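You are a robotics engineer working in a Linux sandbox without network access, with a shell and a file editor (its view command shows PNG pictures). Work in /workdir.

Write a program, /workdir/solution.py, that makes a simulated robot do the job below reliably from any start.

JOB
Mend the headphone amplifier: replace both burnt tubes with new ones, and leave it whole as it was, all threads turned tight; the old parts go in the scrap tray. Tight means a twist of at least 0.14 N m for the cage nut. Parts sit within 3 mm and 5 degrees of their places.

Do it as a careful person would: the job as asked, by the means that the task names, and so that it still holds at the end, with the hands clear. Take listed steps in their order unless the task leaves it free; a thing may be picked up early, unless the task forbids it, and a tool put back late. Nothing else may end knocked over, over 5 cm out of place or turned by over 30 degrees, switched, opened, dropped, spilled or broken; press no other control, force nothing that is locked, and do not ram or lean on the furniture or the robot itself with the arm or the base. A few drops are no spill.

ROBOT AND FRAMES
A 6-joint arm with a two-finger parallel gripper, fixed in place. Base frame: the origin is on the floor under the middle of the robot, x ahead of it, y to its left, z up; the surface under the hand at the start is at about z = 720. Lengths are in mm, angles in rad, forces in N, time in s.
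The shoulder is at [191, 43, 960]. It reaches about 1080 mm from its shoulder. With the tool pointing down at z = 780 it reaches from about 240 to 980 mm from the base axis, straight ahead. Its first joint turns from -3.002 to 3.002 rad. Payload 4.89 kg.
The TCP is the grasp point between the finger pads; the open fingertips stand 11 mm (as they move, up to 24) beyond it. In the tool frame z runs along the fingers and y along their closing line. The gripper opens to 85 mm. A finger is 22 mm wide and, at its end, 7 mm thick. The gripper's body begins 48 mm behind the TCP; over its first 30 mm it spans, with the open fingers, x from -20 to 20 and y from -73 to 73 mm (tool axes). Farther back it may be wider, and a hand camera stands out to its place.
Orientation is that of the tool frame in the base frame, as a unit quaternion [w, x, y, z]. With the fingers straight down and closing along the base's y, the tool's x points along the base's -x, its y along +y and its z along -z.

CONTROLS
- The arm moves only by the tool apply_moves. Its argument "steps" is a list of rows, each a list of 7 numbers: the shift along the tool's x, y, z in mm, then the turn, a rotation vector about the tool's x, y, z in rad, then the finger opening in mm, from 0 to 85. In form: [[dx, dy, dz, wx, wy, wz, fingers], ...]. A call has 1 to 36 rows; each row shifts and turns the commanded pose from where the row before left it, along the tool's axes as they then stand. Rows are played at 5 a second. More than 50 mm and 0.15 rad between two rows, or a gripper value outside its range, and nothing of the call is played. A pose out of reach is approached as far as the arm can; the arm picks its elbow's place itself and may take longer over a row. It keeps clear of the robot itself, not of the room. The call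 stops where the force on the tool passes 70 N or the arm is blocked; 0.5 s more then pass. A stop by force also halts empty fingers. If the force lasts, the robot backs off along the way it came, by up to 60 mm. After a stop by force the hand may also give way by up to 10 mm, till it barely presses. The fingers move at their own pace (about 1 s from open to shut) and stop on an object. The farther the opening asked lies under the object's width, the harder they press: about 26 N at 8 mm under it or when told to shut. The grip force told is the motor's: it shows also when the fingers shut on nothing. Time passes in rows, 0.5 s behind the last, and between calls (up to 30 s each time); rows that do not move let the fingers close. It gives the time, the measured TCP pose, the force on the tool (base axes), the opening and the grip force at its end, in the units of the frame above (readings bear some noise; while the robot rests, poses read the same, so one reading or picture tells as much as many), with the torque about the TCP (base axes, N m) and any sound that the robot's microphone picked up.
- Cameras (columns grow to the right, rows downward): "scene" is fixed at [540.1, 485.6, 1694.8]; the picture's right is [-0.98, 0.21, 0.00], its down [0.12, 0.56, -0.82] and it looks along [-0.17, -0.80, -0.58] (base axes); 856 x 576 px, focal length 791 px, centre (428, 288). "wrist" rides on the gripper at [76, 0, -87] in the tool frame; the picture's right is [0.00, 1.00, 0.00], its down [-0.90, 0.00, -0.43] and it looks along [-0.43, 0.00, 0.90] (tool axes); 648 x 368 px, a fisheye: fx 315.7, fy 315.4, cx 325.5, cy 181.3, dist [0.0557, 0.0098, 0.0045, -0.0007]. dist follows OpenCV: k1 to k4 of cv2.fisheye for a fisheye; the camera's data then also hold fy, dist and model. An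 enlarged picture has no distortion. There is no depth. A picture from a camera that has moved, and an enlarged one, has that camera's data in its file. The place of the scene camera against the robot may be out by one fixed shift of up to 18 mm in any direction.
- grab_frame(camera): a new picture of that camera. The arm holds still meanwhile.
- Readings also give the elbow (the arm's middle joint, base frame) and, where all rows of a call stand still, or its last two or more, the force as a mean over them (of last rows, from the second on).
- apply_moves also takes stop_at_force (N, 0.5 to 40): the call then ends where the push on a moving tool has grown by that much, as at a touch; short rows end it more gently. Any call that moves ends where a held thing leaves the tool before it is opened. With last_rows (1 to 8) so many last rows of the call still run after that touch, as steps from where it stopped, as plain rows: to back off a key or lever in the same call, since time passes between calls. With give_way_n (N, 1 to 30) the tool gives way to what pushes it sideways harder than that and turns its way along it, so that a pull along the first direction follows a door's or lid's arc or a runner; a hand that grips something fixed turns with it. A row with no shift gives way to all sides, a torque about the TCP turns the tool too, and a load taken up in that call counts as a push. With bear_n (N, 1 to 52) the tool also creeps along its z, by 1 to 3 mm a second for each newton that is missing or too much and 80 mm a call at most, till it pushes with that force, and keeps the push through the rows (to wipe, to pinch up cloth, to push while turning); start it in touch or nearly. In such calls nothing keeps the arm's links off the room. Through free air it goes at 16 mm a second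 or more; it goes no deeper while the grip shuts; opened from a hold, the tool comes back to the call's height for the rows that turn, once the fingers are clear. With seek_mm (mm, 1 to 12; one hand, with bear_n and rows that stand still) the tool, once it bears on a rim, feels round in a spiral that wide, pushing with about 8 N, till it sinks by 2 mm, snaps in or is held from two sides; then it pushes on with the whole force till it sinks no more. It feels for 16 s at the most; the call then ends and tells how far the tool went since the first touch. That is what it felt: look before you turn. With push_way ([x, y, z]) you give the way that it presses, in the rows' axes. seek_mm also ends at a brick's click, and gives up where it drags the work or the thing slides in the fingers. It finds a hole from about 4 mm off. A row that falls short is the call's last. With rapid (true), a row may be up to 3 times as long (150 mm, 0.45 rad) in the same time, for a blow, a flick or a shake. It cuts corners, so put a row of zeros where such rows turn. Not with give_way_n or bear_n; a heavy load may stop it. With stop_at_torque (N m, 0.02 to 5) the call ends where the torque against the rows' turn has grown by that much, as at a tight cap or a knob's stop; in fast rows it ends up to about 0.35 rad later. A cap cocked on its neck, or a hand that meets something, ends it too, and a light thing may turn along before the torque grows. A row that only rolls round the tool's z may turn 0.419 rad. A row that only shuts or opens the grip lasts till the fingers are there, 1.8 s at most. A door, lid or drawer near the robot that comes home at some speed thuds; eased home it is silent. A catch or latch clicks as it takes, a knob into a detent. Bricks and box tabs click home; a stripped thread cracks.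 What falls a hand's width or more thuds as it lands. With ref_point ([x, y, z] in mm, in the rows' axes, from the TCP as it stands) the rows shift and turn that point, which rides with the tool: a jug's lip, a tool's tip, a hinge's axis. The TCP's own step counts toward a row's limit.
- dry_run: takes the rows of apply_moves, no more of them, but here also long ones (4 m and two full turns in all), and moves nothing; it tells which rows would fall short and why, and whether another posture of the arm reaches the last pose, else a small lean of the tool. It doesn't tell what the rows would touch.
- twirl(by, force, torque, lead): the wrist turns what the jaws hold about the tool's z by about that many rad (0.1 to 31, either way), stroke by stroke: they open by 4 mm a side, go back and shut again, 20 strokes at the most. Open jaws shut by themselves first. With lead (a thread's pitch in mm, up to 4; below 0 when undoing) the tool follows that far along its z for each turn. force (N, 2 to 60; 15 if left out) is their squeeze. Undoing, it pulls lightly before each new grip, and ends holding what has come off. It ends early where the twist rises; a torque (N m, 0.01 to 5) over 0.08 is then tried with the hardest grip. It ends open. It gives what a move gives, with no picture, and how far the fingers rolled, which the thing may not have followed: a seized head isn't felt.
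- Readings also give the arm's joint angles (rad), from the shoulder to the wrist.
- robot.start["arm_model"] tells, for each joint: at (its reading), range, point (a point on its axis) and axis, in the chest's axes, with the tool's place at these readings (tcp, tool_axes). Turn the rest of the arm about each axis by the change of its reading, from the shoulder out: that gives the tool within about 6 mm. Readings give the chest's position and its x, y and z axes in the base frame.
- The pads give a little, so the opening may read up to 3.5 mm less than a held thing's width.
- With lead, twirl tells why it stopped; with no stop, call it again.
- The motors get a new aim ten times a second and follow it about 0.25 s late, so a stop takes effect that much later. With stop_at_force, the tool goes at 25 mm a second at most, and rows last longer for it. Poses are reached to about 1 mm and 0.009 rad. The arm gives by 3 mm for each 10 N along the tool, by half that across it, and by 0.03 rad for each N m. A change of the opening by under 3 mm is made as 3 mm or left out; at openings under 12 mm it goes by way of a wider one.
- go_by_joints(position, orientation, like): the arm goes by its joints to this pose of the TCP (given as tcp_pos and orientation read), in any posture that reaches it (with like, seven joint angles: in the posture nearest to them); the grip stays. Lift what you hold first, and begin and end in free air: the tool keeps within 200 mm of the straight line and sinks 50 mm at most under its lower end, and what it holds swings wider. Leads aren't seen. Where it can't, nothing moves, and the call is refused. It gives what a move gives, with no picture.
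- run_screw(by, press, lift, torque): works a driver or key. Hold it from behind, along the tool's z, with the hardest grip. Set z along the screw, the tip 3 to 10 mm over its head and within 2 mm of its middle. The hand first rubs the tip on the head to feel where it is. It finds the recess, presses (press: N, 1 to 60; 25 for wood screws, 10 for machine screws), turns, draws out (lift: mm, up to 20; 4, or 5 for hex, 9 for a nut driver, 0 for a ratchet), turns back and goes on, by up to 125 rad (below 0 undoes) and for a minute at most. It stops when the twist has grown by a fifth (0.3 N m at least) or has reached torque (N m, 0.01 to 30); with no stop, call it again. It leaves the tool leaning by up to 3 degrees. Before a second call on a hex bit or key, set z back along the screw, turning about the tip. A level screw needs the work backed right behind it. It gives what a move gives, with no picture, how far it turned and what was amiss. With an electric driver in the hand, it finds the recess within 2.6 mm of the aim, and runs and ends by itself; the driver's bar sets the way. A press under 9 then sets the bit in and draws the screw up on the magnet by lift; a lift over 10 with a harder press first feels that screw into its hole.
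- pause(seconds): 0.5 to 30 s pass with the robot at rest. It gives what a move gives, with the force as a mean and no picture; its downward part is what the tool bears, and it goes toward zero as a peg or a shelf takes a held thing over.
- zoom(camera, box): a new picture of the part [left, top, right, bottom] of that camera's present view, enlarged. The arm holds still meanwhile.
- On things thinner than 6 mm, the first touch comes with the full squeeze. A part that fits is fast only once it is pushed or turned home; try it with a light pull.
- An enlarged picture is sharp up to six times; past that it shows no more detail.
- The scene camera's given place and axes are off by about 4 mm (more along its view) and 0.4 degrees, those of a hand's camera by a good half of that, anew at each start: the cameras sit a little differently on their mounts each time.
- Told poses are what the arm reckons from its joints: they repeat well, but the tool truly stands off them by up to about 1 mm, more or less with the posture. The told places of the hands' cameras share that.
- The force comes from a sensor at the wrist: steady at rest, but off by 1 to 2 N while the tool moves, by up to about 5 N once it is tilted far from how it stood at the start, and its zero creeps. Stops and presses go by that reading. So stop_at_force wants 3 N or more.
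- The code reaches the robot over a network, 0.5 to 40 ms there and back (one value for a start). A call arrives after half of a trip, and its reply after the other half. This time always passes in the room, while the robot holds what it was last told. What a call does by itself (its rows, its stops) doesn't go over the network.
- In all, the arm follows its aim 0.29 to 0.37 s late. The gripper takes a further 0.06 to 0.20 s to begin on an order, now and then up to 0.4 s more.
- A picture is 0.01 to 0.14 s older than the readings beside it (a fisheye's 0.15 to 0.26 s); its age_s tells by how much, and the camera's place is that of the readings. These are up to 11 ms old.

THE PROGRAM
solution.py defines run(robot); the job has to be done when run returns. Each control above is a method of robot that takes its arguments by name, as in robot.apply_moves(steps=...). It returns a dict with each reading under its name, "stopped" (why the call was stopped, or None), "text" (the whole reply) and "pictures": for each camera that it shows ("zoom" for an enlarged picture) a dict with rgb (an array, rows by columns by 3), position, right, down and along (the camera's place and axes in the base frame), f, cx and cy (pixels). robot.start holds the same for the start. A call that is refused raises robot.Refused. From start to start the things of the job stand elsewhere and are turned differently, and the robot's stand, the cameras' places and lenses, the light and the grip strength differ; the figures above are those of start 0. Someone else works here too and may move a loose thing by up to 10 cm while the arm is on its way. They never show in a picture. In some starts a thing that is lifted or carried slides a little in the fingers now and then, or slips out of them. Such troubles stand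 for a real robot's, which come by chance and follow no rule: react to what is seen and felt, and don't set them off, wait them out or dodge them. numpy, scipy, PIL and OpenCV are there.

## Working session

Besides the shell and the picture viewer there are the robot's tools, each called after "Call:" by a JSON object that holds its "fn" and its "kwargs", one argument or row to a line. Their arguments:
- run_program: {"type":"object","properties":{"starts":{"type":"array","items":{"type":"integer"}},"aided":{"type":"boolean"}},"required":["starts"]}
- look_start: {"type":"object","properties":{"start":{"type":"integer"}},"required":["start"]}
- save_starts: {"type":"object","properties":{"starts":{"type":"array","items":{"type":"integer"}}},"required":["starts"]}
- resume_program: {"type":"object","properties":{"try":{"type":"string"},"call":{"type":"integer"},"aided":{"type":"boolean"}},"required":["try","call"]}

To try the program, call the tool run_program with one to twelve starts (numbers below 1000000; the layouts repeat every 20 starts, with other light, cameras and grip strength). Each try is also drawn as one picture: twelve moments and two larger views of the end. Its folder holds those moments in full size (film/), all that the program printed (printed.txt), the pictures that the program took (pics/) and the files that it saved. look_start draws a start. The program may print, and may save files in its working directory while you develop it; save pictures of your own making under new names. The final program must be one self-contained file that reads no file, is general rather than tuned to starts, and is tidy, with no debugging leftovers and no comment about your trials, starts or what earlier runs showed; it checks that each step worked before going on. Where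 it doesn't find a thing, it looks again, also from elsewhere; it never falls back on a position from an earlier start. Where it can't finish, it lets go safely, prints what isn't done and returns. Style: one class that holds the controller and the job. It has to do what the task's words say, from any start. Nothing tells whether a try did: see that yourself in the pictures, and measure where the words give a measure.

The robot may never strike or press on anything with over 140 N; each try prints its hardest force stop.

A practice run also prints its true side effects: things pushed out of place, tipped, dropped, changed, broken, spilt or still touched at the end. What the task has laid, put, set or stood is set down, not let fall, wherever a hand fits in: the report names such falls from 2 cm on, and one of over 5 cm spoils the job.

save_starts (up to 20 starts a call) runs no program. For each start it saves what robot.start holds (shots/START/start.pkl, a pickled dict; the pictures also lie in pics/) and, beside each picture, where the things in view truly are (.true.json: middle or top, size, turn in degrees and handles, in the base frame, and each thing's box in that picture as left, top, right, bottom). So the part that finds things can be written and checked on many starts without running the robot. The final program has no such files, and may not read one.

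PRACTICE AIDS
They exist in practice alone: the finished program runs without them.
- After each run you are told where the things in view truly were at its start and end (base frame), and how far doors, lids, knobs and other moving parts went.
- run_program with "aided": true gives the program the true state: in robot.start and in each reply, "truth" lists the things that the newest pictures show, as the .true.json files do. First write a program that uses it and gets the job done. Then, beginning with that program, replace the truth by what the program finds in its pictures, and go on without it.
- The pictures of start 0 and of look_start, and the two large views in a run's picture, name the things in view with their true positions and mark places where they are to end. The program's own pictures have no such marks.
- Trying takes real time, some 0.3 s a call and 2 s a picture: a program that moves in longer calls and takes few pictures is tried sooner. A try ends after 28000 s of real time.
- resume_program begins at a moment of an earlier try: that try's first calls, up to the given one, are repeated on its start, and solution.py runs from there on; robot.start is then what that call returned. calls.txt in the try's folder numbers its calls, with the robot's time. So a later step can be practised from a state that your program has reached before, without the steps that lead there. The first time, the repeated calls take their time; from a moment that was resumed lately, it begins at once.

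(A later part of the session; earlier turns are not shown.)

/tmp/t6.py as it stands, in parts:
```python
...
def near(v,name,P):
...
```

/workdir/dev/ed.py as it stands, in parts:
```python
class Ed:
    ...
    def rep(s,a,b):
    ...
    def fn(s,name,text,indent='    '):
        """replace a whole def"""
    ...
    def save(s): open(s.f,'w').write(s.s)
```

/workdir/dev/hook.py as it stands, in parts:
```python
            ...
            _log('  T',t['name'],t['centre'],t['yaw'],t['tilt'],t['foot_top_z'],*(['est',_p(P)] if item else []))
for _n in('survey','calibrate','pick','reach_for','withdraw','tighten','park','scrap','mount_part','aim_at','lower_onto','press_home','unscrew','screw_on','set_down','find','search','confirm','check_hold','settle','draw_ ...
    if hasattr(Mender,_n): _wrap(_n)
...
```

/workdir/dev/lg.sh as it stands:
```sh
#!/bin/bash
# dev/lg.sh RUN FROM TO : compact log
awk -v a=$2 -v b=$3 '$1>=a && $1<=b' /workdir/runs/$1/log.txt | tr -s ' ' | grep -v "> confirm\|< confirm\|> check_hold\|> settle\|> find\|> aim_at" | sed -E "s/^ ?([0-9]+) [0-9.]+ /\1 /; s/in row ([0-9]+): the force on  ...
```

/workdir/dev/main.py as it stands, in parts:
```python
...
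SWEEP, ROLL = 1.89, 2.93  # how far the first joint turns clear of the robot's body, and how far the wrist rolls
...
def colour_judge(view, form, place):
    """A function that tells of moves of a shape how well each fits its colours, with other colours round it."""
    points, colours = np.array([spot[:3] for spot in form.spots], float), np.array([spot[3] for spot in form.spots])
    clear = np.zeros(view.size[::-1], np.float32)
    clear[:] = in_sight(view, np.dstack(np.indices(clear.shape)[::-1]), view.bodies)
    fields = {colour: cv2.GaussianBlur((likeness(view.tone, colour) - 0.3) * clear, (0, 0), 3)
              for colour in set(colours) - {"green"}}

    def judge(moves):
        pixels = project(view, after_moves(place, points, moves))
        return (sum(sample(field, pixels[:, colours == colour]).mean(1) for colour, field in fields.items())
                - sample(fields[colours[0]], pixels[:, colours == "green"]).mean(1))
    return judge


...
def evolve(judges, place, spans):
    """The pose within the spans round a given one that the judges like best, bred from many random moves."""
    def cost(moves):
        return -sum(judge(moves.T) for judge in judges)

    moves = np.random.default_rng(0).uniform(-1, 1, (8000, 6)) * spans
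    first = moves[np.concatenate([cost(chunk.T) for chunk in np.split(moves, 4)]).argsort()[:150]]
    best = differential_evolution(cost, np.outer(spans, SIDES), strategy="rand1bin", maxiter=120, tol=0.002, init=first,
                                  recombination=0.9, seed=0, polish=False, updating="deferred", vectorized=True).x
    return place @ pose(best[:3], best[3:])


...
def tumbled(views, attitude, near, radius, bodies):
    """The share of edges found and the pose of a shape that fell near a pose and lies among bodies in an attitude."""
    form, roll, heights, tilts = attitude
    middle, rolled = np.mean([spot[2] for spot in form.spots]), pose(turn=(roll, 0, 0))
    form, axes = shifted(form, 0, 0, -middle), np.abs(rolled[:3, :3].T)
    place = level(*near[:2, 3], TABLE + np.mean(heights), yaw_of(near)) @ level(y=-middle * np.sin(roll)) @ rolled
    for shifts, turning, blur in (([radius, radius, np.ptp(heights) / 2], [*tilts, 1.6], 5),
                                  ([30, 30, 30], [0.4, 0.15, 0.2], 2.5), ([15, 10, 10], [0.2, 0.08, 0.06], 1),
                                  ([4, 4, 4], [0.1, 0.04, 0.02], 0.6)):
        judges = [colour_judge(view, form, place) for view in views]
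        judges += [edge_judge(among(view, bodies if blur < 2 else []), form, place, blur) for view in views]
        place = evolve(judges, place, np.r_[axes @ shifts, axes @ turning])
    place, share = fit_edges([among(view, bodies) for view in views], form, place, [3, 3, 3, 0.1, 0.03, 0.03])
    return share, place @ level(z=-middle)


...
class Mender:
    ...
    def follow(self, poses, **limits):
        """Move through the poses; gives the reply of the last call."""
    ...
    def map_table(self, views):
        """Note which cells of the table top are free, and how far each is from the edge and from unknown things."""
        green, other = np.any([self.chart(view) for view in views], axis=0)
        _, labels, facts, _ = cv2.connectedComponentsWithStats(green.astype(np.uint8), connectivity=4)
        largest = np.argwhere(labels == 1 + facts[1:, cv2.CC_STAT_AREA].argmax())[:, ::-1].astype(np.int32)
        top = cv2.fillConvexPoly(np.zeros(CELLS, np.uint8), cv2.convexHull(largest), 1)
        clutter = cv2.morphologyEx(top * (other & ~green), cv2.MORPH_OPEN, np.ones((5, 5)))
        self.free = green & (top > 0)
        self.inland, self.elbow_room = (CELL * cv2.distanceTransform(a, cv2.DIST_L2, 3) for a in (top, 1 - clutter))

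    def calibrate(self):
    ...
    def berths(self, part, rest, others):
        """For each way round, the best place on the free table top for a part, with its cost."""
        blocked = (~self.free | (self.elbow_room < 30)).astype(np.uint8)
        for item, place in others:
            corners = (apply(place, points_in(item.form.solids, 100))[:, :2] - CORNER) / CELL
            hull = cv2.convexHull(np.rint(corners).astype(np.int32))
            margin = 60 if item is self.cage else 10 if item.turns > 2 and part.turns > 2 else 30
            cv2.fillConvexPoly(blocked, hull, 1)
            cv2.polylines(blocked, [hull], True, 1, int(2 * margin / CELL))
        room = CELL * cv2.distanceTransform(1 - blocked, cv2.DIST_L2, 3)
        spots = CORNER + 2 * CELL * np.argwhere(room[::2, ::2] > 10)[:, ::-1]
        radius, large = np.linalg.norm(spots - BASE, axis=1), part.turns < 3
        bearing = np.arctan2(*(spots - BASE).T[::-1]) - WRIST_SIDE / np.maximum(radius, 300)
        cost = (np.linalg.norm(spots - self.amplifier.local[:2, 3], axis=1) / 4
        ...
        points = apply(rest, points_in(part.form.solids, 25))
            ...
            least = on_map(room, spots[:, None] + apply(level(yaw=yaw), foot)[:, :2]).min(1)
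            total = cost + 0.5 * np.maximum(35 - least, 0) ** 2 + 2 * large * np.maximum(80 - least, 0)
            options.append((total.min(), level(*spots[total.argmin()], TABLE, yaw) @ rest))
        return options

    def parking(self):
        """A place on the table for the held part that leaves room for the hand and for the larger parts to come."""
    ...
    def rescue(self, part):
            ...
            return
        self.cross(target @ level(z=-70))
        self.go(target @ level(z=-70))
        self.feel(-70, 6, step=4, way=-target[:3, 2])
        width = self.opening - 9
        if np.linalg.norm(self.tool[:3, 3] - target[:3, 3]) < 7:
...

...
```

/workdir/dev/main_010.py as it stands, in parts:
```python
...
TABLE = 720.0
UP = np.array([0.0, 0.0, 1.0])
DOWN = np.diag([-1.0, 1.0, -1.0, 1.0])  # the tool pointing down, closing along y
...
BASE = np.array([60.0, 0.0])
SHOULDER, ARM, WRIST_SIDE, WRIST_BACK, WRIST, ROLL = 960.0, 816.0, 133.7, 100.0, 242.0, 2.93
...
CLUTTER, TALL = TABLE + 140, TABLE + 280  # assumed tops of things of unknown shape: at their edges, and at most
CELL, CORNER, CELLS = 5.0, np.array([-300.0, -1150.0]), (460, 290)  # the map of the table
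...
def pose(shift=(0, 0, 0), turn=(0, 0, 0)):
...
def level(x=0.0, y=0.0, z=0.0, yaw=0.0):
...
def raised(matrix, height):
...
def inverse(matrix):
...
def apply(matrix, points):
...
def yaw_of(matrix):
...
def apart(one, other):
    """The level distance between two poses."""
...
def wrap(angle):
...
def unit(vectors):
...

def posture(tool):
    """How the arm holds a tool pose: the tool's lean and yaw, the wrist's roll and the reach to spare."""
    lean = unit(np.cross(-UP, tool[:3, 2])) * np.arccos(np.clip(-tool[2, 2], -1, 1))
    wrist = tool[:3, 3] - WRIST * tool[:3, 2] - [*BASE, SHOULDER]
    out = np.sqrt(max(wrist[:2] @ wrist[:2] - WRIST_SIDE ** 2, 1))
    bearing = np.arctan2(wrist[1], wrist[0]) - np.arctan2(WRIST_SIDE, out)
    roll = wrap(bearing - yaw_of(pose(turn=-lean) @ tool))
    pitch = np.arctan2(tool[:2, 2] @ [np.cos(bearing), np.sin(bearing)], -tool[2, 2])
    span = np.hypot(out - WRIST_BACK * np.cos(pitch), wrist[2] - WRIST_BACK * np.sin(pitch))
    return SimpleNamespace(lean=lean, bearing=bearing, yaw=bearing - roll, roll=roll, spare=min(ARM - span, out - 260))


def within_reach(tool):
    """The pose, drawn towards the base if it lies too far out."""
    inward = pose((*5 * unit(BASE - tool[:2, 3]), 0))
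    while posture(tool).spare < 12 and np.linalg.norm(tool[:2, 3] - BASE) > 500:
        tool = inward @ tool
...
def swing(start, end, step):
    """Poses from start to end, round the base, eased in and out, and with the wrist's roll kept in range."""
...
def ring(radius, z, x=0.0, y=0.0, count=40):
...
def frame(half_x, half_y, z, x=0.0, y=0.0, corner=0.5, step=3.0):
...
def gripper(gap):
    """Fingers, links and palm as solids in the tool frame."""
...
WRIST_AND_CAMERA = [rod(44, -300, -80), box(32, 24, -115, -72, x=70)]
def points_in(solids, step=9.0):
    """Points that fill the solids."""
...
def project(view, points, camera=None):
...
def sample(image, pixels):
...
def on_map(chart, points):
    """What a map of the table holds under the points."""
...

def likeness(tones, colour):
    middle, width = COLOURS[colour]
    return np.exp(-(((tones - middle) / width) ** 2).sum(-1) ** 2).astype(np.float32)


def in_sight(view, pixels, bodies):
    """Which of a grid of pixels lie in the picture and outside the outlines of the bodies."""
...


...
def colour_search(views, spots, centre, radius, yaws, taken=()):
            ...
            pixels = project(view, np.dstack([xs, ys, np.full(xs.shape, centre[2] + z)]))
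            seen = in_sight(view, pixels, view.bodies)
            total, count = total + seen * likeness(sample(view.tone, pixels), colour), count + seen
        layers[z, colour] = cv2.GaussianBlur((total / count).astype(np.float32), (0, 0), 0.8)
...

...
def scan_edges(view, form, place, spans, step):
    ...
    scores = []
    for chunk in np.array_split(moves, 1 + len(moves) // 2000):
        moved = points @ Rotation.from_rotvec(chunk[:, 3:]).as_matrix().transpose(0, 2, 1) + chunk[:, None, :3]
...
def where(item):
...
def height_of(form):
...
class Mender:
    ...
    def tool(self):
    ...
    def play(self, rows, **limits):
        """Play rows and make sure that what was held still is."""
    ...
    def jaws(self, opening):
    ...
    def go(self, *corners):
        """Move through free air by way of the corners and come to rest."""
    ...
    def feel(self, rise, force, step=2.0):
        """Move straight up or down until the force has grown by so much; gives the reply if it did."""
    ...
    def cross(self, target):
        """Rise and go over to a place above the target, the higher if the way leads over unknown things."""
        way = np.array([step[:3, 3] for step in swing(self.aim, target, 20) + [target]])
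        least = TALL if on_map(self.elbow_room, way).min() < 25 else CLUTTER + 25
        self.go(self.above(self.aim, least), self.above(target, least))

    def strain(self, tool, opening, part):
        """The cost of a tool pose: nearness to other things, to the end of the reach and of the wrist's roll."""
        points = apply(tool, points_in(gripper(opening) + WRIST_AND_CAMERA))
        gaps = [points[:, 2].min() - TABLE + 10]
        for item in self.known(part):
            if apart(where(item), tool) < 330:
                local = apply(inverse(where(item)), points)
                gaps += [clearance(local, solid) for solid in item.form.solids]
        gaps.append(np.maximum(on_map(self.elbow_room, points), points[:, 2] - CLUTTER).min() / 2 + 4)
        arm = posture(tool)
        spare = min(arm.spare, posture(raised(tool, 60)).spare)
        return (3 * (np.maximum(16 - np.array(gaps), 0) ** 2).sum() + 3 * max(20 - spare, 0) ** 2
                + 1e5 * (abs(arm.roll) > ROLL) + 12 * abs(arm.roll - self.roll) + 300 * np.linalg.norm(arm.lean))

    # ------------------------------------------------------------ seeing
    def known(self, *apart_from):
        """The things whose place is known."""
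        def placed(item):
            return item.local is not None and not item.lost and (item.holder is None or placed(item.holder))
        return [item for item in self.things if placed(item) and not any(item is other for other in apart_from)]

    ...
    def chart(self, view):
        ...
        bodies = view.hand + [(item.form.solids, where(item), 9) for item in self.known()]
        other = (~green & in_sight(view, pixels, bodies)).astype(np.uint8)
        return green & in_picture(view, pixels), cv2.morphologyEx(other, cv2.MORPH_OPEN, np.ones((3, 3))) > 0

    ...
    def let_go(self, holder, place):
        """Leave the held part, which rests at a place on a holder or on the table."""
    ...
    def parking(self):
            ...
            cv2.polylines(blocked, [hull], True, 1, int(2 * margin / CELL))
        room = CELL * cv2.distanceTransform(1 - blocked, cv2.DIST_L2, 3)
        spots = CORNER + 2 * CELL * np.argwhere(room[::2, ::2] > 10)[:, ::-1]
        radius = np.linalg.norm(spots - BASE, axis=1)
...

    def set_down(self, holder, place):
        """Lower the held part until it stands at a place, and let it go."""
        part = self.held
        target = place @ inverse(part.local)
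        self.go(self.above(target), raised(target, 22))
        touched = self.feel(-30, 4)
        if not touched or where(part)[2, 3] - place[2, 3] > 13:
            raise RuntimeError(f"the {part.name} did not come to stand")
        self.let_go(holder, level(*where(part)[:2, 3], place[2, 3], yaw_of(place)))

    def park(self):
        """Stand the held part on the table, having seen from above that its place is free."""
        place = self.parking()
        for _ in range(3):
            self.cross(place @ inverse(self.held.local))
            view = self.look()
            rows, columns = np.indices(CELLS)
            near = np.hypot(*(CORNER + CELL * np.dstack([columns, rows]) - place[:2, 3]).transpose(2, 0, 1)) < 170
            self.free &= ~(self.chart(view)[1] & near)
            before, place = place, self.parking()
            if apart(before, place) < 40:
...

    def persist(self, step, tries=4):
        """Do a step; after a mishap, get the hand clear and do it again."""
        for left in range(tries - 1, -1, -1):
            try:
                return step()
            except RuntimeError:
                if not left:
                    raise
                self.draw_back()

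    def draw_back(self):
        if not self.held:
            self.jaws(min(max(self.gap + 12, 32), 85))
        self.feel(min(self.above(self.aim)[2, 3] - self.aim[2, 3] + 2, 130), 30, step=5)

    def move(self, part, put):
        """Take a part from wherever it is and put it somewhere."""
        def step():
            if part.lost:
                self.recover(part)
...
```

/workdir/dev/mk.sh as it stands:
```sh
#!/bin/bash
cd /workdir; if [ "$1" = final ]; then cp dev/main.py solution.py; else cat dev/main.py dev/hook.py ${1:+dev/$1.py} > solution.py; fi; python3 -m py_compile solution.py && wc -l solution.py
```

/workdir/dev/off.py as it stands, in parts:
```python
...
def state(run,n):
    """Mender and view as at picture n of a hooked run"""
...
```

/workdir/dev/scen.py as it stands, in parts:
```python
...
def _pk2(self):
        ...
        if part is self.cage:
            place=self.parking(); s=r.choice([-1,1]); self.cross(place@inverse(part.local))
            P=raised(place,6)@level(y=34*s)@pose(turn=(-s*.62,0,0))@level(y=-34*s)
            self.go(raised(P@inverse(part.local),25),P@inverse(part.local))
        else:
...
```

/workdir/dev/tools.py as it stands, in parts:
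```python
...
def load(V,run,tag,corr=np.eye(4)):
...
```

```bash
cd /workdir && dev/lg.sh 014_start12 144 166 40; dev/lg.sh 014_start5 147 172 45
```

```text
144 fit v144 n35 q0.10 (264.9 492.2 882.2 y86.0 t48.8) d [-0.58 0.49 -0.14] [1.07 0.35 0.37] col 0.30
144 fit v144 n475 q0.10 (314.0 825.1 756.3 y-21.1 t47.0) d [ 0.18 -3.03 -0.32] [ 2.06 0.35 -0.61] col 0.33
144 fit v144 n890 q0.62 (330.6 524.5 765.4 y31.8 t81.6) d [ 0.96 -2.58 -0.78] [ 1.37 -0.09 -0.54] col 0.69
144 fit v144 n309 q0.09 (296.4 348.1 788.8 y35.1 t44.5) d [ 0.13 -0.98 0.58] [0.23 0.47 0.63] col 0.27
144 fit v144 n409 q0.07 (338.4 838.0 745.4 y-29.5 t59.2) d [ 0.3 -1.62 0.98] [ 1.53 -0.46 0.41] col 0.27
144 fit v144 n890 q0.63 (330.6 524.5 765.4 y31.8 t81.6) d [ 0.39 -1.97 -0.69] [ 1.41 0.02 -0.23] col 0.69
144 LOCATED cage [327.38 529.14 764.59] (290.6 583.1 755.0 y31.8 t81.6) amp [-196.05 42.21 44.59] ([328.0,530.0,765.0],35.0,80)
144 > rescue cage
144 HOLD [ -0. -6. 123.] [-1.3 0. ] 57 lean 0.13 cost 7031
145 . 10 [366.0,472.2,929.1] F [-0.5,0.7,-0.2] Tz 0.01 g 57.8 
146 . 6 [366.5,472.7,858.5] F [-0.4,0.5,-0.1] Tz 0.01 g 57.8 
147 . 18 {f: 6} [361.3,479.7,789.1] F [-1.1,1.2,1.7] Tz 0.09 g 57.8 
148 . 1 [361.2,479.5,789.4] F [-0.8,0.4,3.3] Tz -0.01 g 50.2 
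149 . 25 {f: 30} [361.8,479.6,889.2] F [-0.2,0.4,-3.3] Tz 0.01 g 50.2 
149 > park
150 . 15 [335.1,598.9,1040.1] F [1.1,1.9,-2.7] Tz -0.23 g 50.2 
151 > set_down (310.0 640.0 736.5 y30.0 t28.6)
152 . 9 [334.7,599.4,879.5] F [0.9,1.6,-2.3] Tz -0.19 g 50.2 
153 . 21 {f: 4} [334.7,598.0,857.1] F [0.9,1.7,-2.4] Tz -0.18 g 50.2 STOP14 
153 > withdraw cage
154 . 1 [334.9,598.0,857.6] F [2.0,1.9,1.4] Tz -0.2 g 64.4 
155 . 6 [309.6,641.2,904.5] F [1.1,1.6,-0.3] Tz -0.22 g 64.4 
155 > locate cage
156 . 13 [295.8,696.9,1060.6] F [0.0,0.5,-1.1] Tz 0.01 g 64.4 
158 . 15 [252.1,627.9,1059.6] F [0.2,1.2,-0.4] Tz 0.02 g 64.4 
160 . 16 [324.5,580.6,1060.3] F [-0.2,0.8,-0.6] Tz 0.0 g 64.4 
162 . 15 [370.5,649.0,1060.1] F [-0.4,0.2,-0.1] Tz 0.0 g 64.4 
163 fit v163 n375 q0.14 (337.6 755.3 893.5 y-31.4 t36.2) d [ 0.1 -0.29 0.16] [ 1.82 -0.23 -0.02] col 0.27
163 fit v163 n560 q0.15 (275.8 846.3 701.4 y-156.7 t88.5) d [ 1.25 -1.46 -1.24] [ 1.04 1.66 -1.77] col 0.31
163 fit v163 n869 q0.71 (353.0 562.9 753.6 y-140.9 t88.8) d [ 0.29 -1.54 -0.14] [ 1.11 -0.08 -0.51] col 0.82
163 LOCATED cage [350.15 567.85 753.69] (317.1 625.0 755.1 y-140.9 t88.8) amp [-208.94 85.23 33.69] ([351.0,569.0,754.0],30.0,90)
163 > rescue cage
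163 HOLD [ -0. -6. 123.] [-1.3 0. ] 57 lean 0.29 cost 5985
164 . 36 [392.9,496.3,929.7] F [-0.7,0.2,-0.3] Tz 0.0 g 57.8 
165 . 6 [393.1,495.8,834.1] F [-0.3,0.4,-0.1] Tz 0.01 g 57.8 
166 . 18 {f: 6} [386.4,506.5,797.0] F [-2.8,3.4,-0.4] Tz 0.24 g 57.1 STOP13 
166 MISHAP the jaws did not get hold of the cage
166 T headphone amplifier [455.0,381.0,802.0] -47.0 0 [720.0,884.0]
166 T tube retainer [430.0,358.0,848.0] -47.0 0 [844.0,852.0]
166 T tube cage [351.0,569.0,754.0] 30.0 90 [720.0,788.0]
147 fit v147 n388 q0.95 (407.7 -599.8 801.5 y-97.6 t63.3) d [-0.25 -2.31 1.74] [ 0.76 -0.61 -0.66] col 0.76
147 LOCATED cage [ 365.38 -593.97 780. ] (307.0 -585.9 750.4 y-97.6 t63.3) amp [ 73.79 -87.45 60. ] ([367.0,-594.0,780.0],-98.0,63
147 > rescue cage
147 HOLD [ 0. 6. 123.] [ 1.3 -0. ] 57 lean 0.19 cost 2107
148 . 8 [401.1,-600.2,929.6] F [0.7,-0.8,-0.1] Tz 0.03 g 57.6 
149 . 5 [401.5,-599.4,890.6] F [0.1,-0.2,1.1] Tz 0.04 g 57.6 
150 . 18 {f: 6} [415.1,-601.3,821.5] F [-0.4,-0.2,0.4] Tz 0.04 g 57.6 
151 . 1 [414.9,-601.3,821.6] F [-0.3,0.0,1.8] Tz 0.1 g 49.9 
152 . 25 {f: 30} [416.1,-601.3,921.4] F [0.4,-0.3,-2.7] Tz 0.01 g 49.9 
152 > park
153 . 30 [228.1,-575.6,1039.9] F [-1.2,-0.3,-1.8] Tz -0.08 g 49.9 
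155 . 7 [327.1,-514.8,1039.5] F [-0.7,-1.4,-1.8] Tz -0.15 g 49.9 
157 . 8 [324.7,-544.5,1040.1] F [-1.3,-0.4,-1.5] Tz -0.11 g 49.9 
158 > set_down (360.0 -590.0 736.4 y30.0 t28.7)
159 . 13 [319.4,-548.5,954.4] F [-5.1,-0.7,4.3] Tz 0.09 g 51.2 in row 11: the force on the tool passed its limit at 74 N (the read
159 STOP stopped in row 11: the force on the tool passed its limit at 74 N (the readings are from after the stop); the commanded p
159 MISHAP the arm was stopped on its way
159 T headphone amplifier [500.0,-544.0,802.0] -100.0 0 [720.0,884.0]
159 T tube retainer [467.0,-537.0,849.0] -100.0 11 [842.0,857.0]
159 T tube cage [337.0,-563.0,897.0] 34.0 36 [811.0,984.0]
159 T new tube [340.0,-781.0,770.0] -131.0 0 [730.0,810.0]
159 T new tube [390.0,-825.0,770.0] -131.0 0 [730.0,810.0]
159 T retainer cap [479.0,-469.0,862.0] -100.0 5 [854.0,870.0]
159 T retainer cap [454.0,-607.0,862.0] -97.0 5 [854.0,870.0]
159 T cage nut [670.0,-502.0,727.0] -97.0 0 [720.0,735.0]
159 T cage nut [359.0,-390.0,727.0] -83.0 0 [720.0,735.0]
159 T burnt tube [473.0,-506.0,807.0] -100.0 0 [767.0,847.0]
159 T burnt tube [461.0,-569.0,807.0] -100.0 0 [767.0,847.0]
159 T scrap tray [778.0,-381.0,734.0] -137.0 0 []
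159 T tube stand [365.0,-803.0,730.0] -131.0 0 [720.0,740.0]
159 > draw_back
160 . 20 {f: 30} [318.7,-547.7,1049.6] F [-0.8,-1.6,-1.2] Tz -0.12 g 50.4 
160 > recover cage
160 > park
161 . 5 [335.6,-546.9,1039.4] F [-1.1,-1.4,-0.8] Tz -0.13 g 50.4 
162 > set_down (360.0 -600.0 736.4 y30.0 t28.7)
163 . 10 [317.8,-559.0,954.4] F [-4.4,-0.5,5.0] Tz 0.22 g 52.0 in row 8: the force on the tool passed its limit at 80 N (the readi
163 STOP stopped in row 8: the force on the tool passed its limit at 80 N (the readings are from after the stop); the commanded po
163 MISHAP the arm was stopped on its way
163 T headphone amplifier [500.0,-544.0,802.0] -100.0 0 [720.0,884.0]
163 T tube retainer [467.0,-537.0,849.0] -100.0 11 [842.0,857.0]
163 T tube cage [338.0,-574.0,898.0] 35.0 38 [808.0,987.0]
163 T new tube [340.0,-781.0,770.0] -131.0 0 [730.0,810.0]
163 T new tube [390.0,-825.0,770.0] -131.0 0 [730.0,810.0]
163 T retainer cap [479.0,-469.0,862.0] -98.0 5 [854.0,870.0]
```

```bash
cd /workdir && dev/lg.sh 014_start7 284 330 90 | grep -v " T \| fit "
```

```text
284 LOCATED retainer [582. 223.68 769.32] (582.0 223.7 765.3 y-89.4 t0.2) amp [-2.27 37.33 49.32] ([581.0,225.0,770.0],-90.0,180)
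284 > rescue retainer
284 HOLD [-0. -0. 1.] [-0. -0.] 43 lean 0.00 cost 5730
285 . 32 [582.1,223.0,928.1] F [0.5,0.5,0.2] Tz -0.01 g 43.1 
286 . 6 [582.1,224.0,860.1] F [0.5,0.4,0.5] Tz 0.0 g 43.1 
287 . 18 {f: 6} [581.9,223.3,792.6] F [-0.8,-0.2,0.3] Tz -0.02 g 43.1 STOP18 
288 . 1 [581.8,223.3,792.7] F [-0.7,0.3,-0.1] Tz -0.04 g 34.1 
289 . 25 {f: 30} [582.0,223.7,892.3] F [0.7,0.1,-1.2] Tz -0.02 g 34.1 
289 > park
290 . 21 [400.2,419.6,929.5] F [0.8,-0.1,-0.3] Tz -0.01 g 34.1 
292 . 31 [701.2,-240.0,1043.6] F [-0.1,0.6,-0.2] Tz 0.0 g 34.1 
294 . 22 [451.9,239.6,1044.7] F [0.8,0.0,-0.4] Tz 0.0 g 34.1 
295 > set_down (450.0 330.0 720.0 y180.0 t0.0)
296 . 33 [450.0,330.0,775.0] F [-4.1,-1.4,18.3] Tz 0.06 g 34.1 
297 . 21 {f: 4} [449.8,330.0,775.0] F [-0.6,-0.6,3.6] Tz 0.03 g 34.1 STOP3h 
297 MISHAP the retainer did not come to stand
297 > draw_back
298 . 26 {f: 30} [450.2,330.0,904.9] F [0.6,0.0,-0.8] Tz -0.01 g 34.1 
298 > recover retainer
298 > park
299 . 6 [450.1,330.2,930.5] F [0.3,0.3,-1.0] Tz -0.01 g 34.1 
301 . 26 [710.4,259.3,930.6] F [-0.1,0.1,-0.9] Tz 0.0 g 34.1 
303 . 6 [710.3,169.6,930.6] F [0.6,0.3,-0.5] Tz -0.01 g 34.1 
304 > set_down (540.0 400.0 720.0 y-120.0 t0.0)
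305 MOVED amplifier leaflet [736.0,444.0,853.0] [740.0,447.0,853.0] -45.0
305 . 24 [539.6,399.9,775.7] F [-1.6,2.2,16.0] Tz 0.0 g 34.1 
306 . 21 {f: 4} [539.8,400.2,775.7] F [0.1,1.4,2.1] Tz -0.01 g 34.1 STOP2h 
306 MISHAP the retainer did not come to stand
306 > draw_back
307 . 26 {f: 30} [538.9,399.3,905.0] F [0.4,0.1,-0.5] Tz -0.01 g 34.1 
307 > recover retainer
307 > park
308 . 6 [539.2,399.6,929.9] F [0.1,0.1,-1.2] Tz -0.01 g 34.1 
310 . 15 [569.4,39.6,930.8] F [0.4,0.4,-1.2] Tz 0.0 g 34.1 
312 . 36 [700.3,79.9,930.8] F [0.3,0.1,-0.4] Tz 0.0 g 34.1 
313 . 1 [700.3,79.9,930.8] F [-0.1,0.2,-0.7] Tz 0.0 g 34.1 
314 > set_down (360.0 330.0 720.0 y45.0 t0.0)
315 . 23 [361.3,331.7,769.6] F [0.1,0.3,3.1] Tz -0.01 g 34.1 
316 . 21 {f: 4} [361.0,331.4,743.6] F [0.4,-0.1,-0.3] Tz 0.03 g 34.1 STOP16 
316 > withdraw retainer
317 . 1 [361.0,331.4,743.5] F [0.2,0.2,-0.3] Tz 0.01 g 48.0 
318 . 5 [361.0,331.7,785.5] F [0.0,0.1,-0.4] Tz -0.01 g 48.0 
318 > locate retainer
319 . 13 [373.5,390.4,1059.9] F [0.1,-0.2,-0.4] Tz 0.01 g 48.0 
321 . 15 [303.3,347.3,1060.3] F [-0.1,-0.1,-0.2] Tz 0.0 g 48.0 
323 . 16 [346.0,273.0,1060.3] F [0.0,0.4,0.2] Tz 0.01 g 48.0 
325 . 15 [417.2,313.8,1060.1] F [0.3,0.0,-0.2] Tz 0.0 g 48.0 
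326 LOCATED retainer [361.44 329.7 724.38] (361.5 329.7 720.4 y45.3 t0.5) amp [-106.25 -184.2 4.38]
326 > pick retainer
326 > reach_for retainer
327 . 19 [362.0,329.6,927.5] F [0.0,-0.2,0.2] Tz 0.02 g 48.0 
329 . 8 [361.5,329.4,783.5] F [0.2,0.2,0.1] Tz 0.01 g 48.0 
329 > inspect retainer
```

```bash
cd /workdir && dev/lg.sh 014_start9 158 168 40 | grep -v " T \| fit " ; grep -h REACH runs/014_start9/log.txt | head -2 | cut -c1-420; python3 -c "
import pickle;s=pickle.load(open('shots/0/start.pkl','rb'));print(s['arm_model'])"
```

```text
158 . 7 {f: 6} [639.6,255.7,902.5] F [-0.3,-0.7,-0.1] Tz 0.01 g 37.4 
159 . 1 [639.6,255.6,902.5] F [-0.3,-1.1,-0.1] Tz -0.02 g 14.1 
160 . 33 {f: 30} [639.0,255.4,1031.7] F [-0.1,0.0,-2.8] Tz 0.0 g 14.1 
160 DROPPING
161 . 14 [519.1,520.2,1039.4] F [-0.2,-0.9,-3.0] Tz 0.02 g 14.1 
162 . 12 [519.9,605.1,856.4] F [0.9,0.0,-5.8] Tz -0.04 g 14.1 
163 . 1 [519.9,605.0,856.1] F [0.6,0.2,-2.9] Tz 0.0 g 49.6 
164 . 2 [518.4,630.8,891.4] F [0.6,0.2,-3.9] Tz -0.01 g 49.2 
164 REACH [('out of reach,approached as far as the arm can','row 2 (row 2: joint 3 at its end (1 is at the shoulder); short by 7.0
164 > draw_back
165 . 1 [518.4,629.9,891.0] F [1.1,0.2,-3.4] Tz -0.06 g 61.0 
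166 . 8 {f: 30} [518.1,627.9,904.6] F [0.8,0.1,-3.9] Tz -0.03 g 61.0 
166 REACH [('out of reach,approached as far as the arm can','row 4 (row 4: joint 3 at its end (1 is at the shoulder); short by 6.0
166 MISHAP a pose was out of reach
166 > retire
166 > draw_back
167 . 1 [518.1,627.9,904.6] F [0.9,0.3,-3.8] Tz -0.03 g 73.3 
168 . 5 {f: 30} [516.6,626.7,919.2] F [1.1,0.5,-3.7] Tz -0.05 g 73.3 
168 REACH [('out of reach,approached as far as the arm can','row 4 (row 4: joint 3 at its end (1 is at the shoulder); short by 6.0
168 MISHAP a pose was out of reach
 164  311.6 REACH [('out of reach, approached as far as the arm can', 'row 2 (row 2: joint 3 at its end (1 is at the shoulder); short by 7.0 mm and 0.0 rad)')] [0.885, 1.332, 0.0, 0.042, 0.88, 1.951, -2.157]
 166  314.1  REACH [('out of reach, approached as far as the arm can', 'row 4 (row 4: joint 3 at its end (1 is at the shoulder); short by 6.0 mm and 0.0 rad)')] [0.885, 1.326, 0.0, 0.019, 0.852, 1.953, -2.161]
{'at': [-1.25734, -0.25045, 0.0, 1.6996, 1.4488, 1.56992, -1.25751], 'range': [[-2.96706, 2.96706], [-1.65806, 1.95477], [0.0, 0.0], [0.03491, 2.86234], [-1.15192, 4.76475], [-2.96706, 2.96706], [-3.05433, 3.05433]], 'point': [[60.0, 0.0, 0.0], [191.3, 42.6, 0.0], [191.3, 42.6, 0.0], [34.2, 102.4, 411.7], [154.2, -267.8, 459.3], [275.0, -228.6, 459.3], [305.9, -323.7, 359.3]], 'axis': [[0.0, 0.0, 1.0], [0.9513, 0.3084, 0.0], [0.0, 0.0, 0.0], [0.9513, 0.3084, 0.0], [-0.9513, -0.3084, 0.0], [-0.3084, 0.9513, 0.0004], [0.0007, 0.0006, -1.0]], 'slides': [False, False, False, False, False, False, False], 'tcp': [306.0, -323.6, 217.2], 'tool_axes': [[-1.0, -0.0002, -0.0007], [-0.0002, 1.0, 0.0006], [0.0007, 0.0006, -1.0]]}
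```

```bash
cd /workdir && python3 - <<'E'
import sys; sys.path.insert(0,'dev')
from ed import Ed
e=Ed()
e.fn('posture','''
def posture(tool):
    """How the arm holds a tool pose: the tool's lean and yaw, the wrist's roll and joints, and the reach to spare."""
    lean = unit(np.cross(-UP, tool[:3, 2])) * np.arccos(np.clip(-tool[2, 2], -1, 1))
    wrist, shoulder = tool[:3, 3] - WRIST * tool[:3, 2], np.array([*BASE, SHOULDER])
    x, y = wrist[:2] - BASE
    out = np.sqrt(max(x * x + y * y - WRIST_SIDE ** 2, 1))
    bearing = np.arctan2(y, x) - np.arctan2(WRIST_SIDE, out)
    side = np.array([-np.sin(bearing), np.cos(bearing), 0])
    back = unit(np.cross(side, tool[:3, 2]))
    joints = np.cumsum([wrist, WRIST_BACK * back, -WRIST_SIDE * side], axis=0)
    roll = -np.arctan2(back @ tool[:3, 1], back @ tool[:3, 0])
    yaw = bearing - roll + wrap(yaw_of(pose(turn=-lean) @ tool) - bearing + roll)
    spare = min(ARM - np.linalg.norm(joints[2] - shoulder), out - 260)
    return SimpleNamespace(lean=lean, bearing=bearing, yaw=yaw, roll=roll, joints=joints, spare=spare)
''',indent='')
e.rep('''        points = apply(tool, points_in(gripper(opening) + WRIST_AND_CAMERA))
        gaps =''','''        arm = posture(tool)
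        points = np.vstack([apply(tool, points_in(gripper(opening) + WRIST_AND_CAMERA)),
                            *(joint + ring(45, -45, count=6)[:, :3] for joint in arm.joints)])
        gaps =''')
e.rep('''            if apart(where(item), tool) < 330:
''','''            if apart(where(item), tool) < 330 + WRIST * np.linalg.norm(arm.lean):
''')
e.rep('''        arm = posture(tool)
        spare = min(arm.spare, posture(raised(tool, 60)).spare)
        return (3 * (np.maximum(16 - np.array(gaps), 0) ** 2).sum() + 3 * max(20 - spare, 0) ** 2
                + 1e5 * (abs(arm.roll) > ROLL or abs(arm.bearing) > SWEEP)
''','''        spare = min(arm.spare, posture(raised(tool, 60)).spare)
        return (3 * (np.maximum(16 - np.array(gaps), 0) ** 2).sum() + 3 * max(20 - spare, 0) ** 2
                + 1e5 * (abs(arm.roll) > ROLL or abs(arm.bearing) > SWEEP or arm.spare < 0)
''')
e.fn('above','''
    def bulk(self):
        """The corners of the hand and its load, in the tool frame."""
        load = [apply(self.held.local, points_in(self.held.form.solids, 100))] if self.held else []
        return np.vstack([points_in(gripper(0) + WRIST_AND_CAMERA, 100), *load])

    def above(self, tool, least=CLUTTER + 25):
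        """The pose lifted, where need be, until the hand and its load clear everything on the bench."""
        top = max([least] + [where(item)[2, 3] + height_of(item.form) for item in self.known(self.held)])
        return within_reach(raised(tool, max(0, top + 18 - apply(tool, self.bulk())[:, 2].min())))
''')
e.rep('''        way = np.array([step[:3, 3] for step in swing(self.aim, target, 20) + [target]])
        least = TALL if on_map(self.elbow_room, way).min() < 25 else CLUTTER + 25
''','''        bulk = self.bulk()
        way = np.array([apply(step, bulk) for step in swing(self.aim, target, 20) + [target]])
        least = TALL if on_map(self.elbow_room, way).min() < CELL else CLUTTER + 25
''')
e.rep('''            return item.local is not None and not item.lost and (item.holder is None or placed(item.holder))
''','''            return item.local is not None and (not item.lost if item.holder is None else placed(item.holder))
''')
e.rep('''    place = level(*near[:2, 3], TABLE + np.mean(heights), yaw_of(near)) @ level(y=-middle * np.sin(roll)) @ rolled
''','''    place = level(*near[:2, 3], TABLE + np.mean(heights), np.arctan2(near[1, 0], near[0, 0]))
    place = place @ level(y=-middle * np.sin(roll)) @ rolled
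''')
e.rep('''np.split(moves, 4)]''','''np.split(moves, 40)]''')
e.rep('''np.array_split(moves, 1 + len(moves) // 2000)''','''np.array_split(moves, 1 + len(moves) // 300)''')
e.fn('in_sight','''
def unhidden(view, bodies):
    """A mask of the picture outside the outlines of the bodies."""
    clear = np.pad(np.ones(view.size[::-1] - 6, np.uint8), 3)
    for solids, place, grow in bodies:
        for solid in solids:
            grown = np.add(solid[:6], [0, 0, grow + 1, grow + 1, -grow, grow])
            corners = project(view, apply(place, points_in([(*grown, solid[6])], 15)))
            cv2.fillConvexPoly(clear, cv2.convexHull(np.clip(corners, -5000, 5000).astype(np.int32)), 0)
    return clear
''',indent='')
e.rep('''            seen = in_sight(view, pixels, view.bodies)
''','''            seen = sample(unhidden(view, view.bodies), pixels) > 0
''')
e.rep('''    clear = np.zeros(view.size[::-1], np.float32)
    clear[:] = in_sight(view, np.dstack(np.indices(clear.shape)[::-1]), view.bodies)
''','''    clear = unhidden(view, view.bodies)
''')
e.rep('''        other = (~green & in_sight(view, pixels, bodies)).astype(np.uint8)
''','''        other = ~green * sample(unhidden(view, bodies), pixels)
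''')
e.rep('''    return np.exp(-(((tones - middle) / width) ** 2).sum(-1) ** 2).astype(np.float32)
''','''    return np.exp(-(((tones - np.float32(middle)) / np.float32(width)) ** 2).sum(-1) ** 2)
''')
e.rep('''        room = CELL * cv2.distanceTransform(1 - blocked, cv2.DIST_L2, 3)
''','''        room = depth_in(1 - blocked) - depth_in(blocked)
''')
e.rep('''        self.inland, self.elbow_room = (CELL * cv2.distanceTransform(a, cv2.DIST_L2, 3) for a in (top, 1 - clutter))
''','''        self.inland, self.elbow_room = depth_in(top), depth_in(1 - clutter)
''')
e.rep('''def likeness(tones''','''def depth_in(region):
    """How far each cell of a map lies inside a region."""
    return CELL * cv2.distanceTransform(region, cv2.DIST_L2, 3)


def likeness(tones''')
e.rep('''            total = cost + 0.5 * np.maximum(35 - least, 0) ** 2 + 2 * large * np.maximum(80 - least, 0)
''','''            total = (cost + 2 * large * np.maximum(80 - least, 0) + 0.5 * np.maximum(35 - least, 0) ** 2
                     + 20 * np.maximum(-least, 0) ** 2)
''')
e.fn('set_down','''
    def set_down(self, holder, place):
        """Lower the held part until it stands at a place, and let it go."""
        part = self.held
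        target = place @ inverse(part.local)
        self.go(self.above(target), self.above(target, target[2, 3]))
        if self.feel(target[2, 3] + 22 - self.aim[2, 3], 8, step=5):
            raise RuntimeError(f"the {part.name} met something on its way down")
        touched = self.feel(-42, 4)
        if not touched or where(part)[2, 3] - place[2, 3] > 13:
            raise RuntimeError(f"the {part.name} did not come to stand")
        if part is self.cage and place[2, 2] < 0.99:
            self.tip_up(place)
        self.let_go(holder, level(*where(part)[:2, 3], place[2, 3], yaw_of(place)))

    def tip_up(self, place):
        """Bear on the cage, which stands tilted on an edge, and push its handle over so that it turns upright."""
        shift = (-135 * place[:3, 2] * [1, 1, 0] / 12) @ self.aim[:3, :3]
        self.play([[*shift, 0, 0, 0, self.opening]] * 12, bear_n=10, push_way=(-self.aim[2, :3]).tolist())
''')
e.rep('''        self.go(self.above(target), self.above(target, target[2, 3]))
''','''        self.go(self.above(target), raised(target, min(self.above(target)[2, 3] - target[2, 3], 90)))
''')
e.fn('persist','''
    def persist(self, step, tries=4):
        """Do a step; after a mishap, get the hand clear and do it again."""
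        for attempt in range(tries):
            try:
                if attempt:
                    self.draw_back()
                return step()
            except RuntimeError:
                if attempt == tries - 1:
                    raise
''')
e.fn('draw_back','''
    def draw_back(self):
        """Ease the hand out of wherever it is."""
        if not self.held:
            self.jaws(min(max(self.gap + 12, 32), 85))
        rise = min(self.above(self.aim)[2, 3] - self.aim[2, 3] + 2, 130)
        way = within_reach(self.aim @ level(z=-rise))[:3, 3] - self.aim[:3, 3]
        self.feel(np.linalg.norm(way), 30, step=5, way=unit(way))
''')
e.save()
E
cat > /tmp/t25.py <<'E'
import sys,re; sys.path.insert(0,'/workdir/dev')
from off import *
import main_010 as O
rng=np.random.default_rng(0)
for k in range(6):
    T=pose((rng.uniform(300,700),rng.uniform(-400,400),850),(*rng.uniform(-.6,.6,2)*(k>1),0))@level(yaw=rng.uniform(-3,3))@DOWN
    a,b=posture(T),O.posture(T); print(np.array([a.roll,b.roll,a.yaw,b.yaw,a.spare,b.spare,a.bearing,b.bearing]))
for n in (144,163):
    m,v=state('014_start12',n); print(posture(m.tool).roll,m.roll)
E
python3 /tmp/t25.py; python3 /tmp/t24.py
```

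```text
[ -2.49  -2.49   1.88   1.88 250.74 250.74  -0.61  -0.61]
[ -2.69  -2.69   2.61   2.61 302.46 302.46  -0.08  -0.08]
[ -2.46  -2.42   1.38   1.38 260.35 260.35  -1.04  -1.04]
[ 0.93  0.93 -0.46 -0.46 91.57 91.57  0.47  0.47]
[ -1.85  -1.86   0.69   0.69 176.42 176.42  -1.17  -1.17]
[ -0.64  -0.62   0.9    0.9  240.46 240.46   0.28   0.28]
2.3631367978091133 2.363
-2.357222232176956 -2.358
import 90 MB 23215
[648 648]
views 227 MB 58257
0.12 9.9s 330 MB 84677
0.07 7.3s 351 MB 90029
0.68 8.5s 351 MB 84306
```

```bash
cd /workdir && python3 - <<'E'
import sys; sys.path.insert(0,'dev')
from ed import Ed
e=Ed()
e.fn('feel','''
    def creep(self, target, force, step=5.0):
        """Move straight to a pose's place until the force has grown by so much; gives the reply if it did."""
        way = target[:3, 3] - self.aim[:3, 3]
        count = max(1, int(np.ceil(np.linalg.norm(way) / step - 0.01)))
        reply = self.follow([pose(way * (i + 1) / count) @ self.aim for i in range(count)], stop_at_force=force)
        return reply if reply["stopped"] else None

    def feel(self, rise, force, step=2.0):
        """Creep straight up or down."""
        return self.creep(raised(self.aim, rise), force, step)
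''')
e.rep('''        self.go(self.above(target), raised(target, min(self.above(target)[2, 3] - target[2, 3], 90)))
        if self.feel(target[2, 3] + 22 - self.aim[2, 3], 8, step=5):
''','''        self.go(self.above(target), within_reach(raised(target, 90)))
        if self.creep(raised(target, 22), 8):
''')
e.rep('''        way = within_reach(self.aim @ level(z=-rise))[:3, 3] - self.aim[:3, 3]
        self.feel(np.linalg.norm(way), 30, step=5, way=unit(way))
''','''        self.creep(within_reach(self.aim @ level(z=-rise)), 30)
''')
e.rep('''        self.cross(target @ level(z=-70))
        self.go(target @ level(z=-70))
        self.feel(-70, 6, step=4, way=-target[:3, 2])
''','''        self.cross(target @ level(z=-70))
        self.go(within_reach(target @ level(z=-70)))
        self.creep(target @ level(z=-25), 6) or self.creep(target, 6, step=3)
''')
e.rep('''        self.creep(target @ level(z=-25), 6) or self.creep(target, 6, step=3)
''','''        if not self.creep(target @ level(z=-25), 6):
            self.creep(target, 6, step=3)
''')
e.save()
e=Ed('dev/scen.py')
e.rep("""            place=self.parking(); s=r.choice([-1,1]); self.cross(place@inverse(part.local))
            P=raised(place,6)@level(y=34*s)@pose(turn=(-s*.62,0,0))@level(y=-34*s)
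""","""            place=self.parking(); self.cross(place@inverse(part.local))
            P=min([raised(place,6)@level(y=34*s)@pose(turn=(-s*.62,0,0))@level(y=-34*s) for s in (-1,1)],key=lambda P:r.random()+(posture(P@inverse(part.local)@level(z=-50)).spare<12))
""")
e.save()
E
grep -n "way=" dev/main.py; sed -i "s/'recover','rescue'/'recover','tip_up','rescue'/" dev/hook.py; dev/mk.sh scen
```

```text
1121:        self.play([[*shift, 0, 0, 0, self.opening]] * 12, bear_n=10, push_way=(-self.aim[2, :3]).tolist())
1506 solution.py
```

Call:
{"fn": "run_program", "kwargs": {
  "starts": [0,2,3,5,8,9,12],
  "aided": true
}}

```text
start 0: the simulator could not run this start; take another

start 2: the simulator could not run this start; take another

start 3: the program ran to its end; ended at 1447 s after 599 calls; force stops 0; side effects: none; picture: runs/015_start3/film.png
truly, at the start (base frame, mm): headphone amplifier middle [315.0, -528.0, 802.0], turned -129.0 degrees; tube retainer middle [289.0, -507.0, 848.0], turned -129.0 degrees; tube cage middle [289.0, -507.0, 833.0], turned -129.0 degrees; new tube middle [102.0, -548.0, 770.0], turned 162.0 degrees; new tube middle [81.0, -611.0, 770.0], turned 162.0 degrees; cage nut middle [351.0, -430.0, 885.0], turned -129.0 degrees; cage nut middle [227.0, -584.0, 885.0], turned -129.0 degrees; burnt tube middle [309.0, -482.0, 807.0], turned -129.0 degrees; burnt tube middle [269.0, -532.0, 807.0], turned -129.0 degrees; scrap tray top [597.0, -574.0, 724.0], turned -159.0 degrees
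truly, at the end (base frame, mm): headphone amplifier middle [315.0, -528.0, 802.0], turned -129.0 degrees; tube retainer middle [288.0, -507.0, 848.0], turned -128.0 degrees; tube cage middle [289.0, -508.0, 833.0], turned -129.0 degrees; new tube middle [269.0, -532.0, 807.0], turned -174.0 degrees; new tube middle [309.0, -482.0, 807.0], turned -173.0 degrees; cage nut middle [351.0, -430.0, 885.0], turned -140.0 degrees; cage nut middle [227.0, -584.0, 885.0], turned -49.0 degrees; burnt tube middle [583.0, -542.0, 764.0], turned -97.0 degrees; burnt tube middle [610.0, -607.0, 764.0], turned -98.0 degrees; scrap tray top [597.0, -574.0, 724.0], turned -159.0 degrees; amplifier leaflet middle [296.0, -804.0, 853.0], turned -179.0 degrees; tube stand middle [92.0, -579.0, 730.0], turned 162.0 degrees; folded tour t-shirt middle [-91.0, -481.0, 772.0], turned -180.0 degrees

start 5: the program ran to its end; ended at 1511 s after 621 calls; force stops 0; side effects: none; picture: runs/015_start5/film.png
truly, at the start (base frame, mm): headphone amplifier middle [500.0, -544.0, 802.0], turned -101.0 degrees; tube retainer middle [467.0, -537.0, 848.0], turned -101.0 degrees; tube cage middle [467.0, -537.0, 833.0], turned -101.0 degrees; new tube middle [340.0, -781.0, 770.0], turned -131.0 degrees; new tube middle [390.0, -825.0, 770.0], turned -131.0 degrees; retainer cap middle [479.0, -469.0, 860.0], turned -101.0 degrees; cage nut middle [485.0, -440.0, 885.0], turned -101.0 degrees; cage nut middle [449.0, -635.0, 885.0], turned -101.0 degrees; burnt tube middle [472.0, -506.0, 807.0], turned -101.0 degrees; burnt tube middle [461.0, -569.0, 807.0], turned -101.0 degrees; scrap tray top [778.0, -381.0, 724.0], turned -137.0 degrees
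truly, at the end (base frame, mm): headphone amplifier middle [500.0, -544.0, 802.0], turned -100.0 degrees; tube retainer middle [467.0, -538.0, 848.0], turned -101.0 degrees; tube cage middle [466.0, -538.0, 833.0], turned -100.0 degrees; new tube middle [472.0, -506.0, 807.0], turned -146.0 degrees; new tube middle [461.0, -569.0, 807.0], turned -115.0 degrees; retainer cap middle [479.0, -469.0, 860.0], turned -129.0 degrees; cage nut middle [484.0, -440.0, 885.0], turned 44.0 degrees; cage nut middle [448.0, -635.0, 885.0], turned 128.0 degrees; burnt tube middle [801.0, -406.0, 764.0], turned -84.0 degrees; burnt tube middle [752.0, -355.0, 764.0], turned -17.0 degrees; scrap tray top [778.0, -381.0, 724.0], turned -137.0 degrees; tube stand middle [365.0, -803.0, 730.0], turned -131.0 degrees; amplifier leaflet middle [701.0, -772.0, 853.0], turned -137.0 degrees

start 8: the program did not end by itself; ended at 365 s after 152 calls; force stops 0; side effects: none; picture: runs/015_start8/film.png
truly, at the start (base frame, mm): headphone amplifier middle [646.0, -102.0, 802.0], turned -87.0 degrees; tube retainer middle [612.0, -103.0, 848.0], turned -87.0 degrees; tube cage middle [612.0, -103.0, 833.0], turned -87.0 degrees; new tube middle [791.0, -301.0, 770.0], turned -86.0 degrees; new tube middle [857.0, -297.0, 770.0], turned -86.0 degrees; cage nut middle [607.0, -4.0, 885.0], turned -87.0 degrees; cage nut middle [617.0, -202.0, 885.0], turned -87.0 degrees; burnt tube middle [611.0, -71.0, 807.0], turned -87.0 degrees; burnt tube middle [614.0, -135.0, 807.0], turned -87.0 degrees; scrap tray top [887.0, 286.0, 724.0], turned -111.0 degrees
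truly, at the end (base frame, mm): headphone amplifier middle [646.0, -102.0, 802.0], turned -87.0 degrees; tube retainer middle [612.0, -103.0, 848.0], turned -87.0 degrees; tube cage middle [683.0, 95.0, 765.0], turned -6.0 degrees; new tube middle [791.0, -301.0, 770.0], turned -86.0 degrees; new tube middle [857.0, -297.0, 770.0], turned -86.0 degrees; retainer cap middle [609.0, -33.0, 860.0], turned -87.0 degrees; retainer cap middle [616.0, -173.0, 860.0], turned -87.0 degrees; cage nut middle [563.0, -321.0, 727.0], turned -128.0 degrees; cage nut middle [660.0, -319.0, 727.0], turned -172.0 degrees; burnt tube middle [611.0, -71.0, 807.0], turned -87.0 degrees; burnt tube middle [614.0, -135.0, 807.0], turned -87.0 degrees; scrap tray top [887.0, 286.0, 724.0], turned -111.0 degrees; scrap tray middle [887.0, 286.0, 734.0], turned -111.0 degrees; amplifier leaflet middle [1019.0, -55.0, 853.0], turned -84.0 degrees; tube stand middle [824.0, -299.0, 730.0], turned -86.0 degrees; tour t-shirt middle [670.0, 412.0, 757.0], its own corners (two of the hem, then the upper outer ends) [[660.0, 328.0, 722.0], [643.0, 420.0, 722.0], [771.0, 429.0, 721.0], [595.0, 355.0, 721.0]], the middle of its top edge [739.0, 500.0, 727.0], 17% lying open

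start 9: the simulator could not run this start; take another

start 12: the program ran to its end; ended at 663 s after 205 calls; force stops 0; side effects: none; picture: runs/015_start12/film.png
truly, at the start (base frame, mm): headphone amplifier middle [455.0, 381.0, 802.0], turned -47.0 degrees; tube cage middle [430.0, 358.0, 833.0], turned -47.0 degrees; new tube middle [645.0, 422.0, 770.0], turned -40.0 degrees; new tube middle [688.0, 472.0, 770.0], turned -40.0 degrees; cage nut middle [362.0, 430.0, 885.0], turned -47.0 degrees; cage nut middle [498.0, 286.0, 885.0], turned -47.0 degrees; scrap tray top [292.0, 856.0, 724.0], turned -31.0 degrees
truly, at the end (base frame, mm): headphone amplifier middle [454.0, 381.0, 802.0], turned -46.0 degrees; tube retainer middle [430.0, 358.0, 848.0], turned -46.0 degrees; tube cage middle [360.0, 553.0, 765.0], turned 34.0 degrees; new tube middle [645.0, 422.0, 770.0], turned -40.0 degrees; new tube middle [688.0, 472.0, 770.0], turned -40.0 degrees; retainer cap middle [381.0, 408.0, 860.0], turned -46.0 degrees; retainer cap middle [478.0, 307.0, 860.0], turned -46.0 degrees; cage nut middle [191.0, 701.0, 727.0], turned -22.0 degrees; cage nut middle [142.0, 671.0, 727.0], turned 22.0 degrees; burnt tube middle [408.0, 381.0, 807.0], turned -46.0 degrees; burnt tube middle [452.0, 335.0, 807.0], turned -46.0 degrees; scrap tray top [292.0, 856.0, 724.0], turned -31.0 degrees; tube stand middle [667.0, 447.0, 730.0], turned -40.0 degrees; amplifier leaflet middle [648.0, 766.0, 853.0], turned -38.0 degrees
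Stopped: the jaws did not get hold of the cage. Not done: take off the cage, take off a cap, take off a cap, take off the retainer, scrap a burnt tube, scrap a burnt tube, fit a new tube, fit a new tube, refit the retainer, refit a cap, refit a cap, refit the cage, tighten a cage nut, tighten a cage nut.
```

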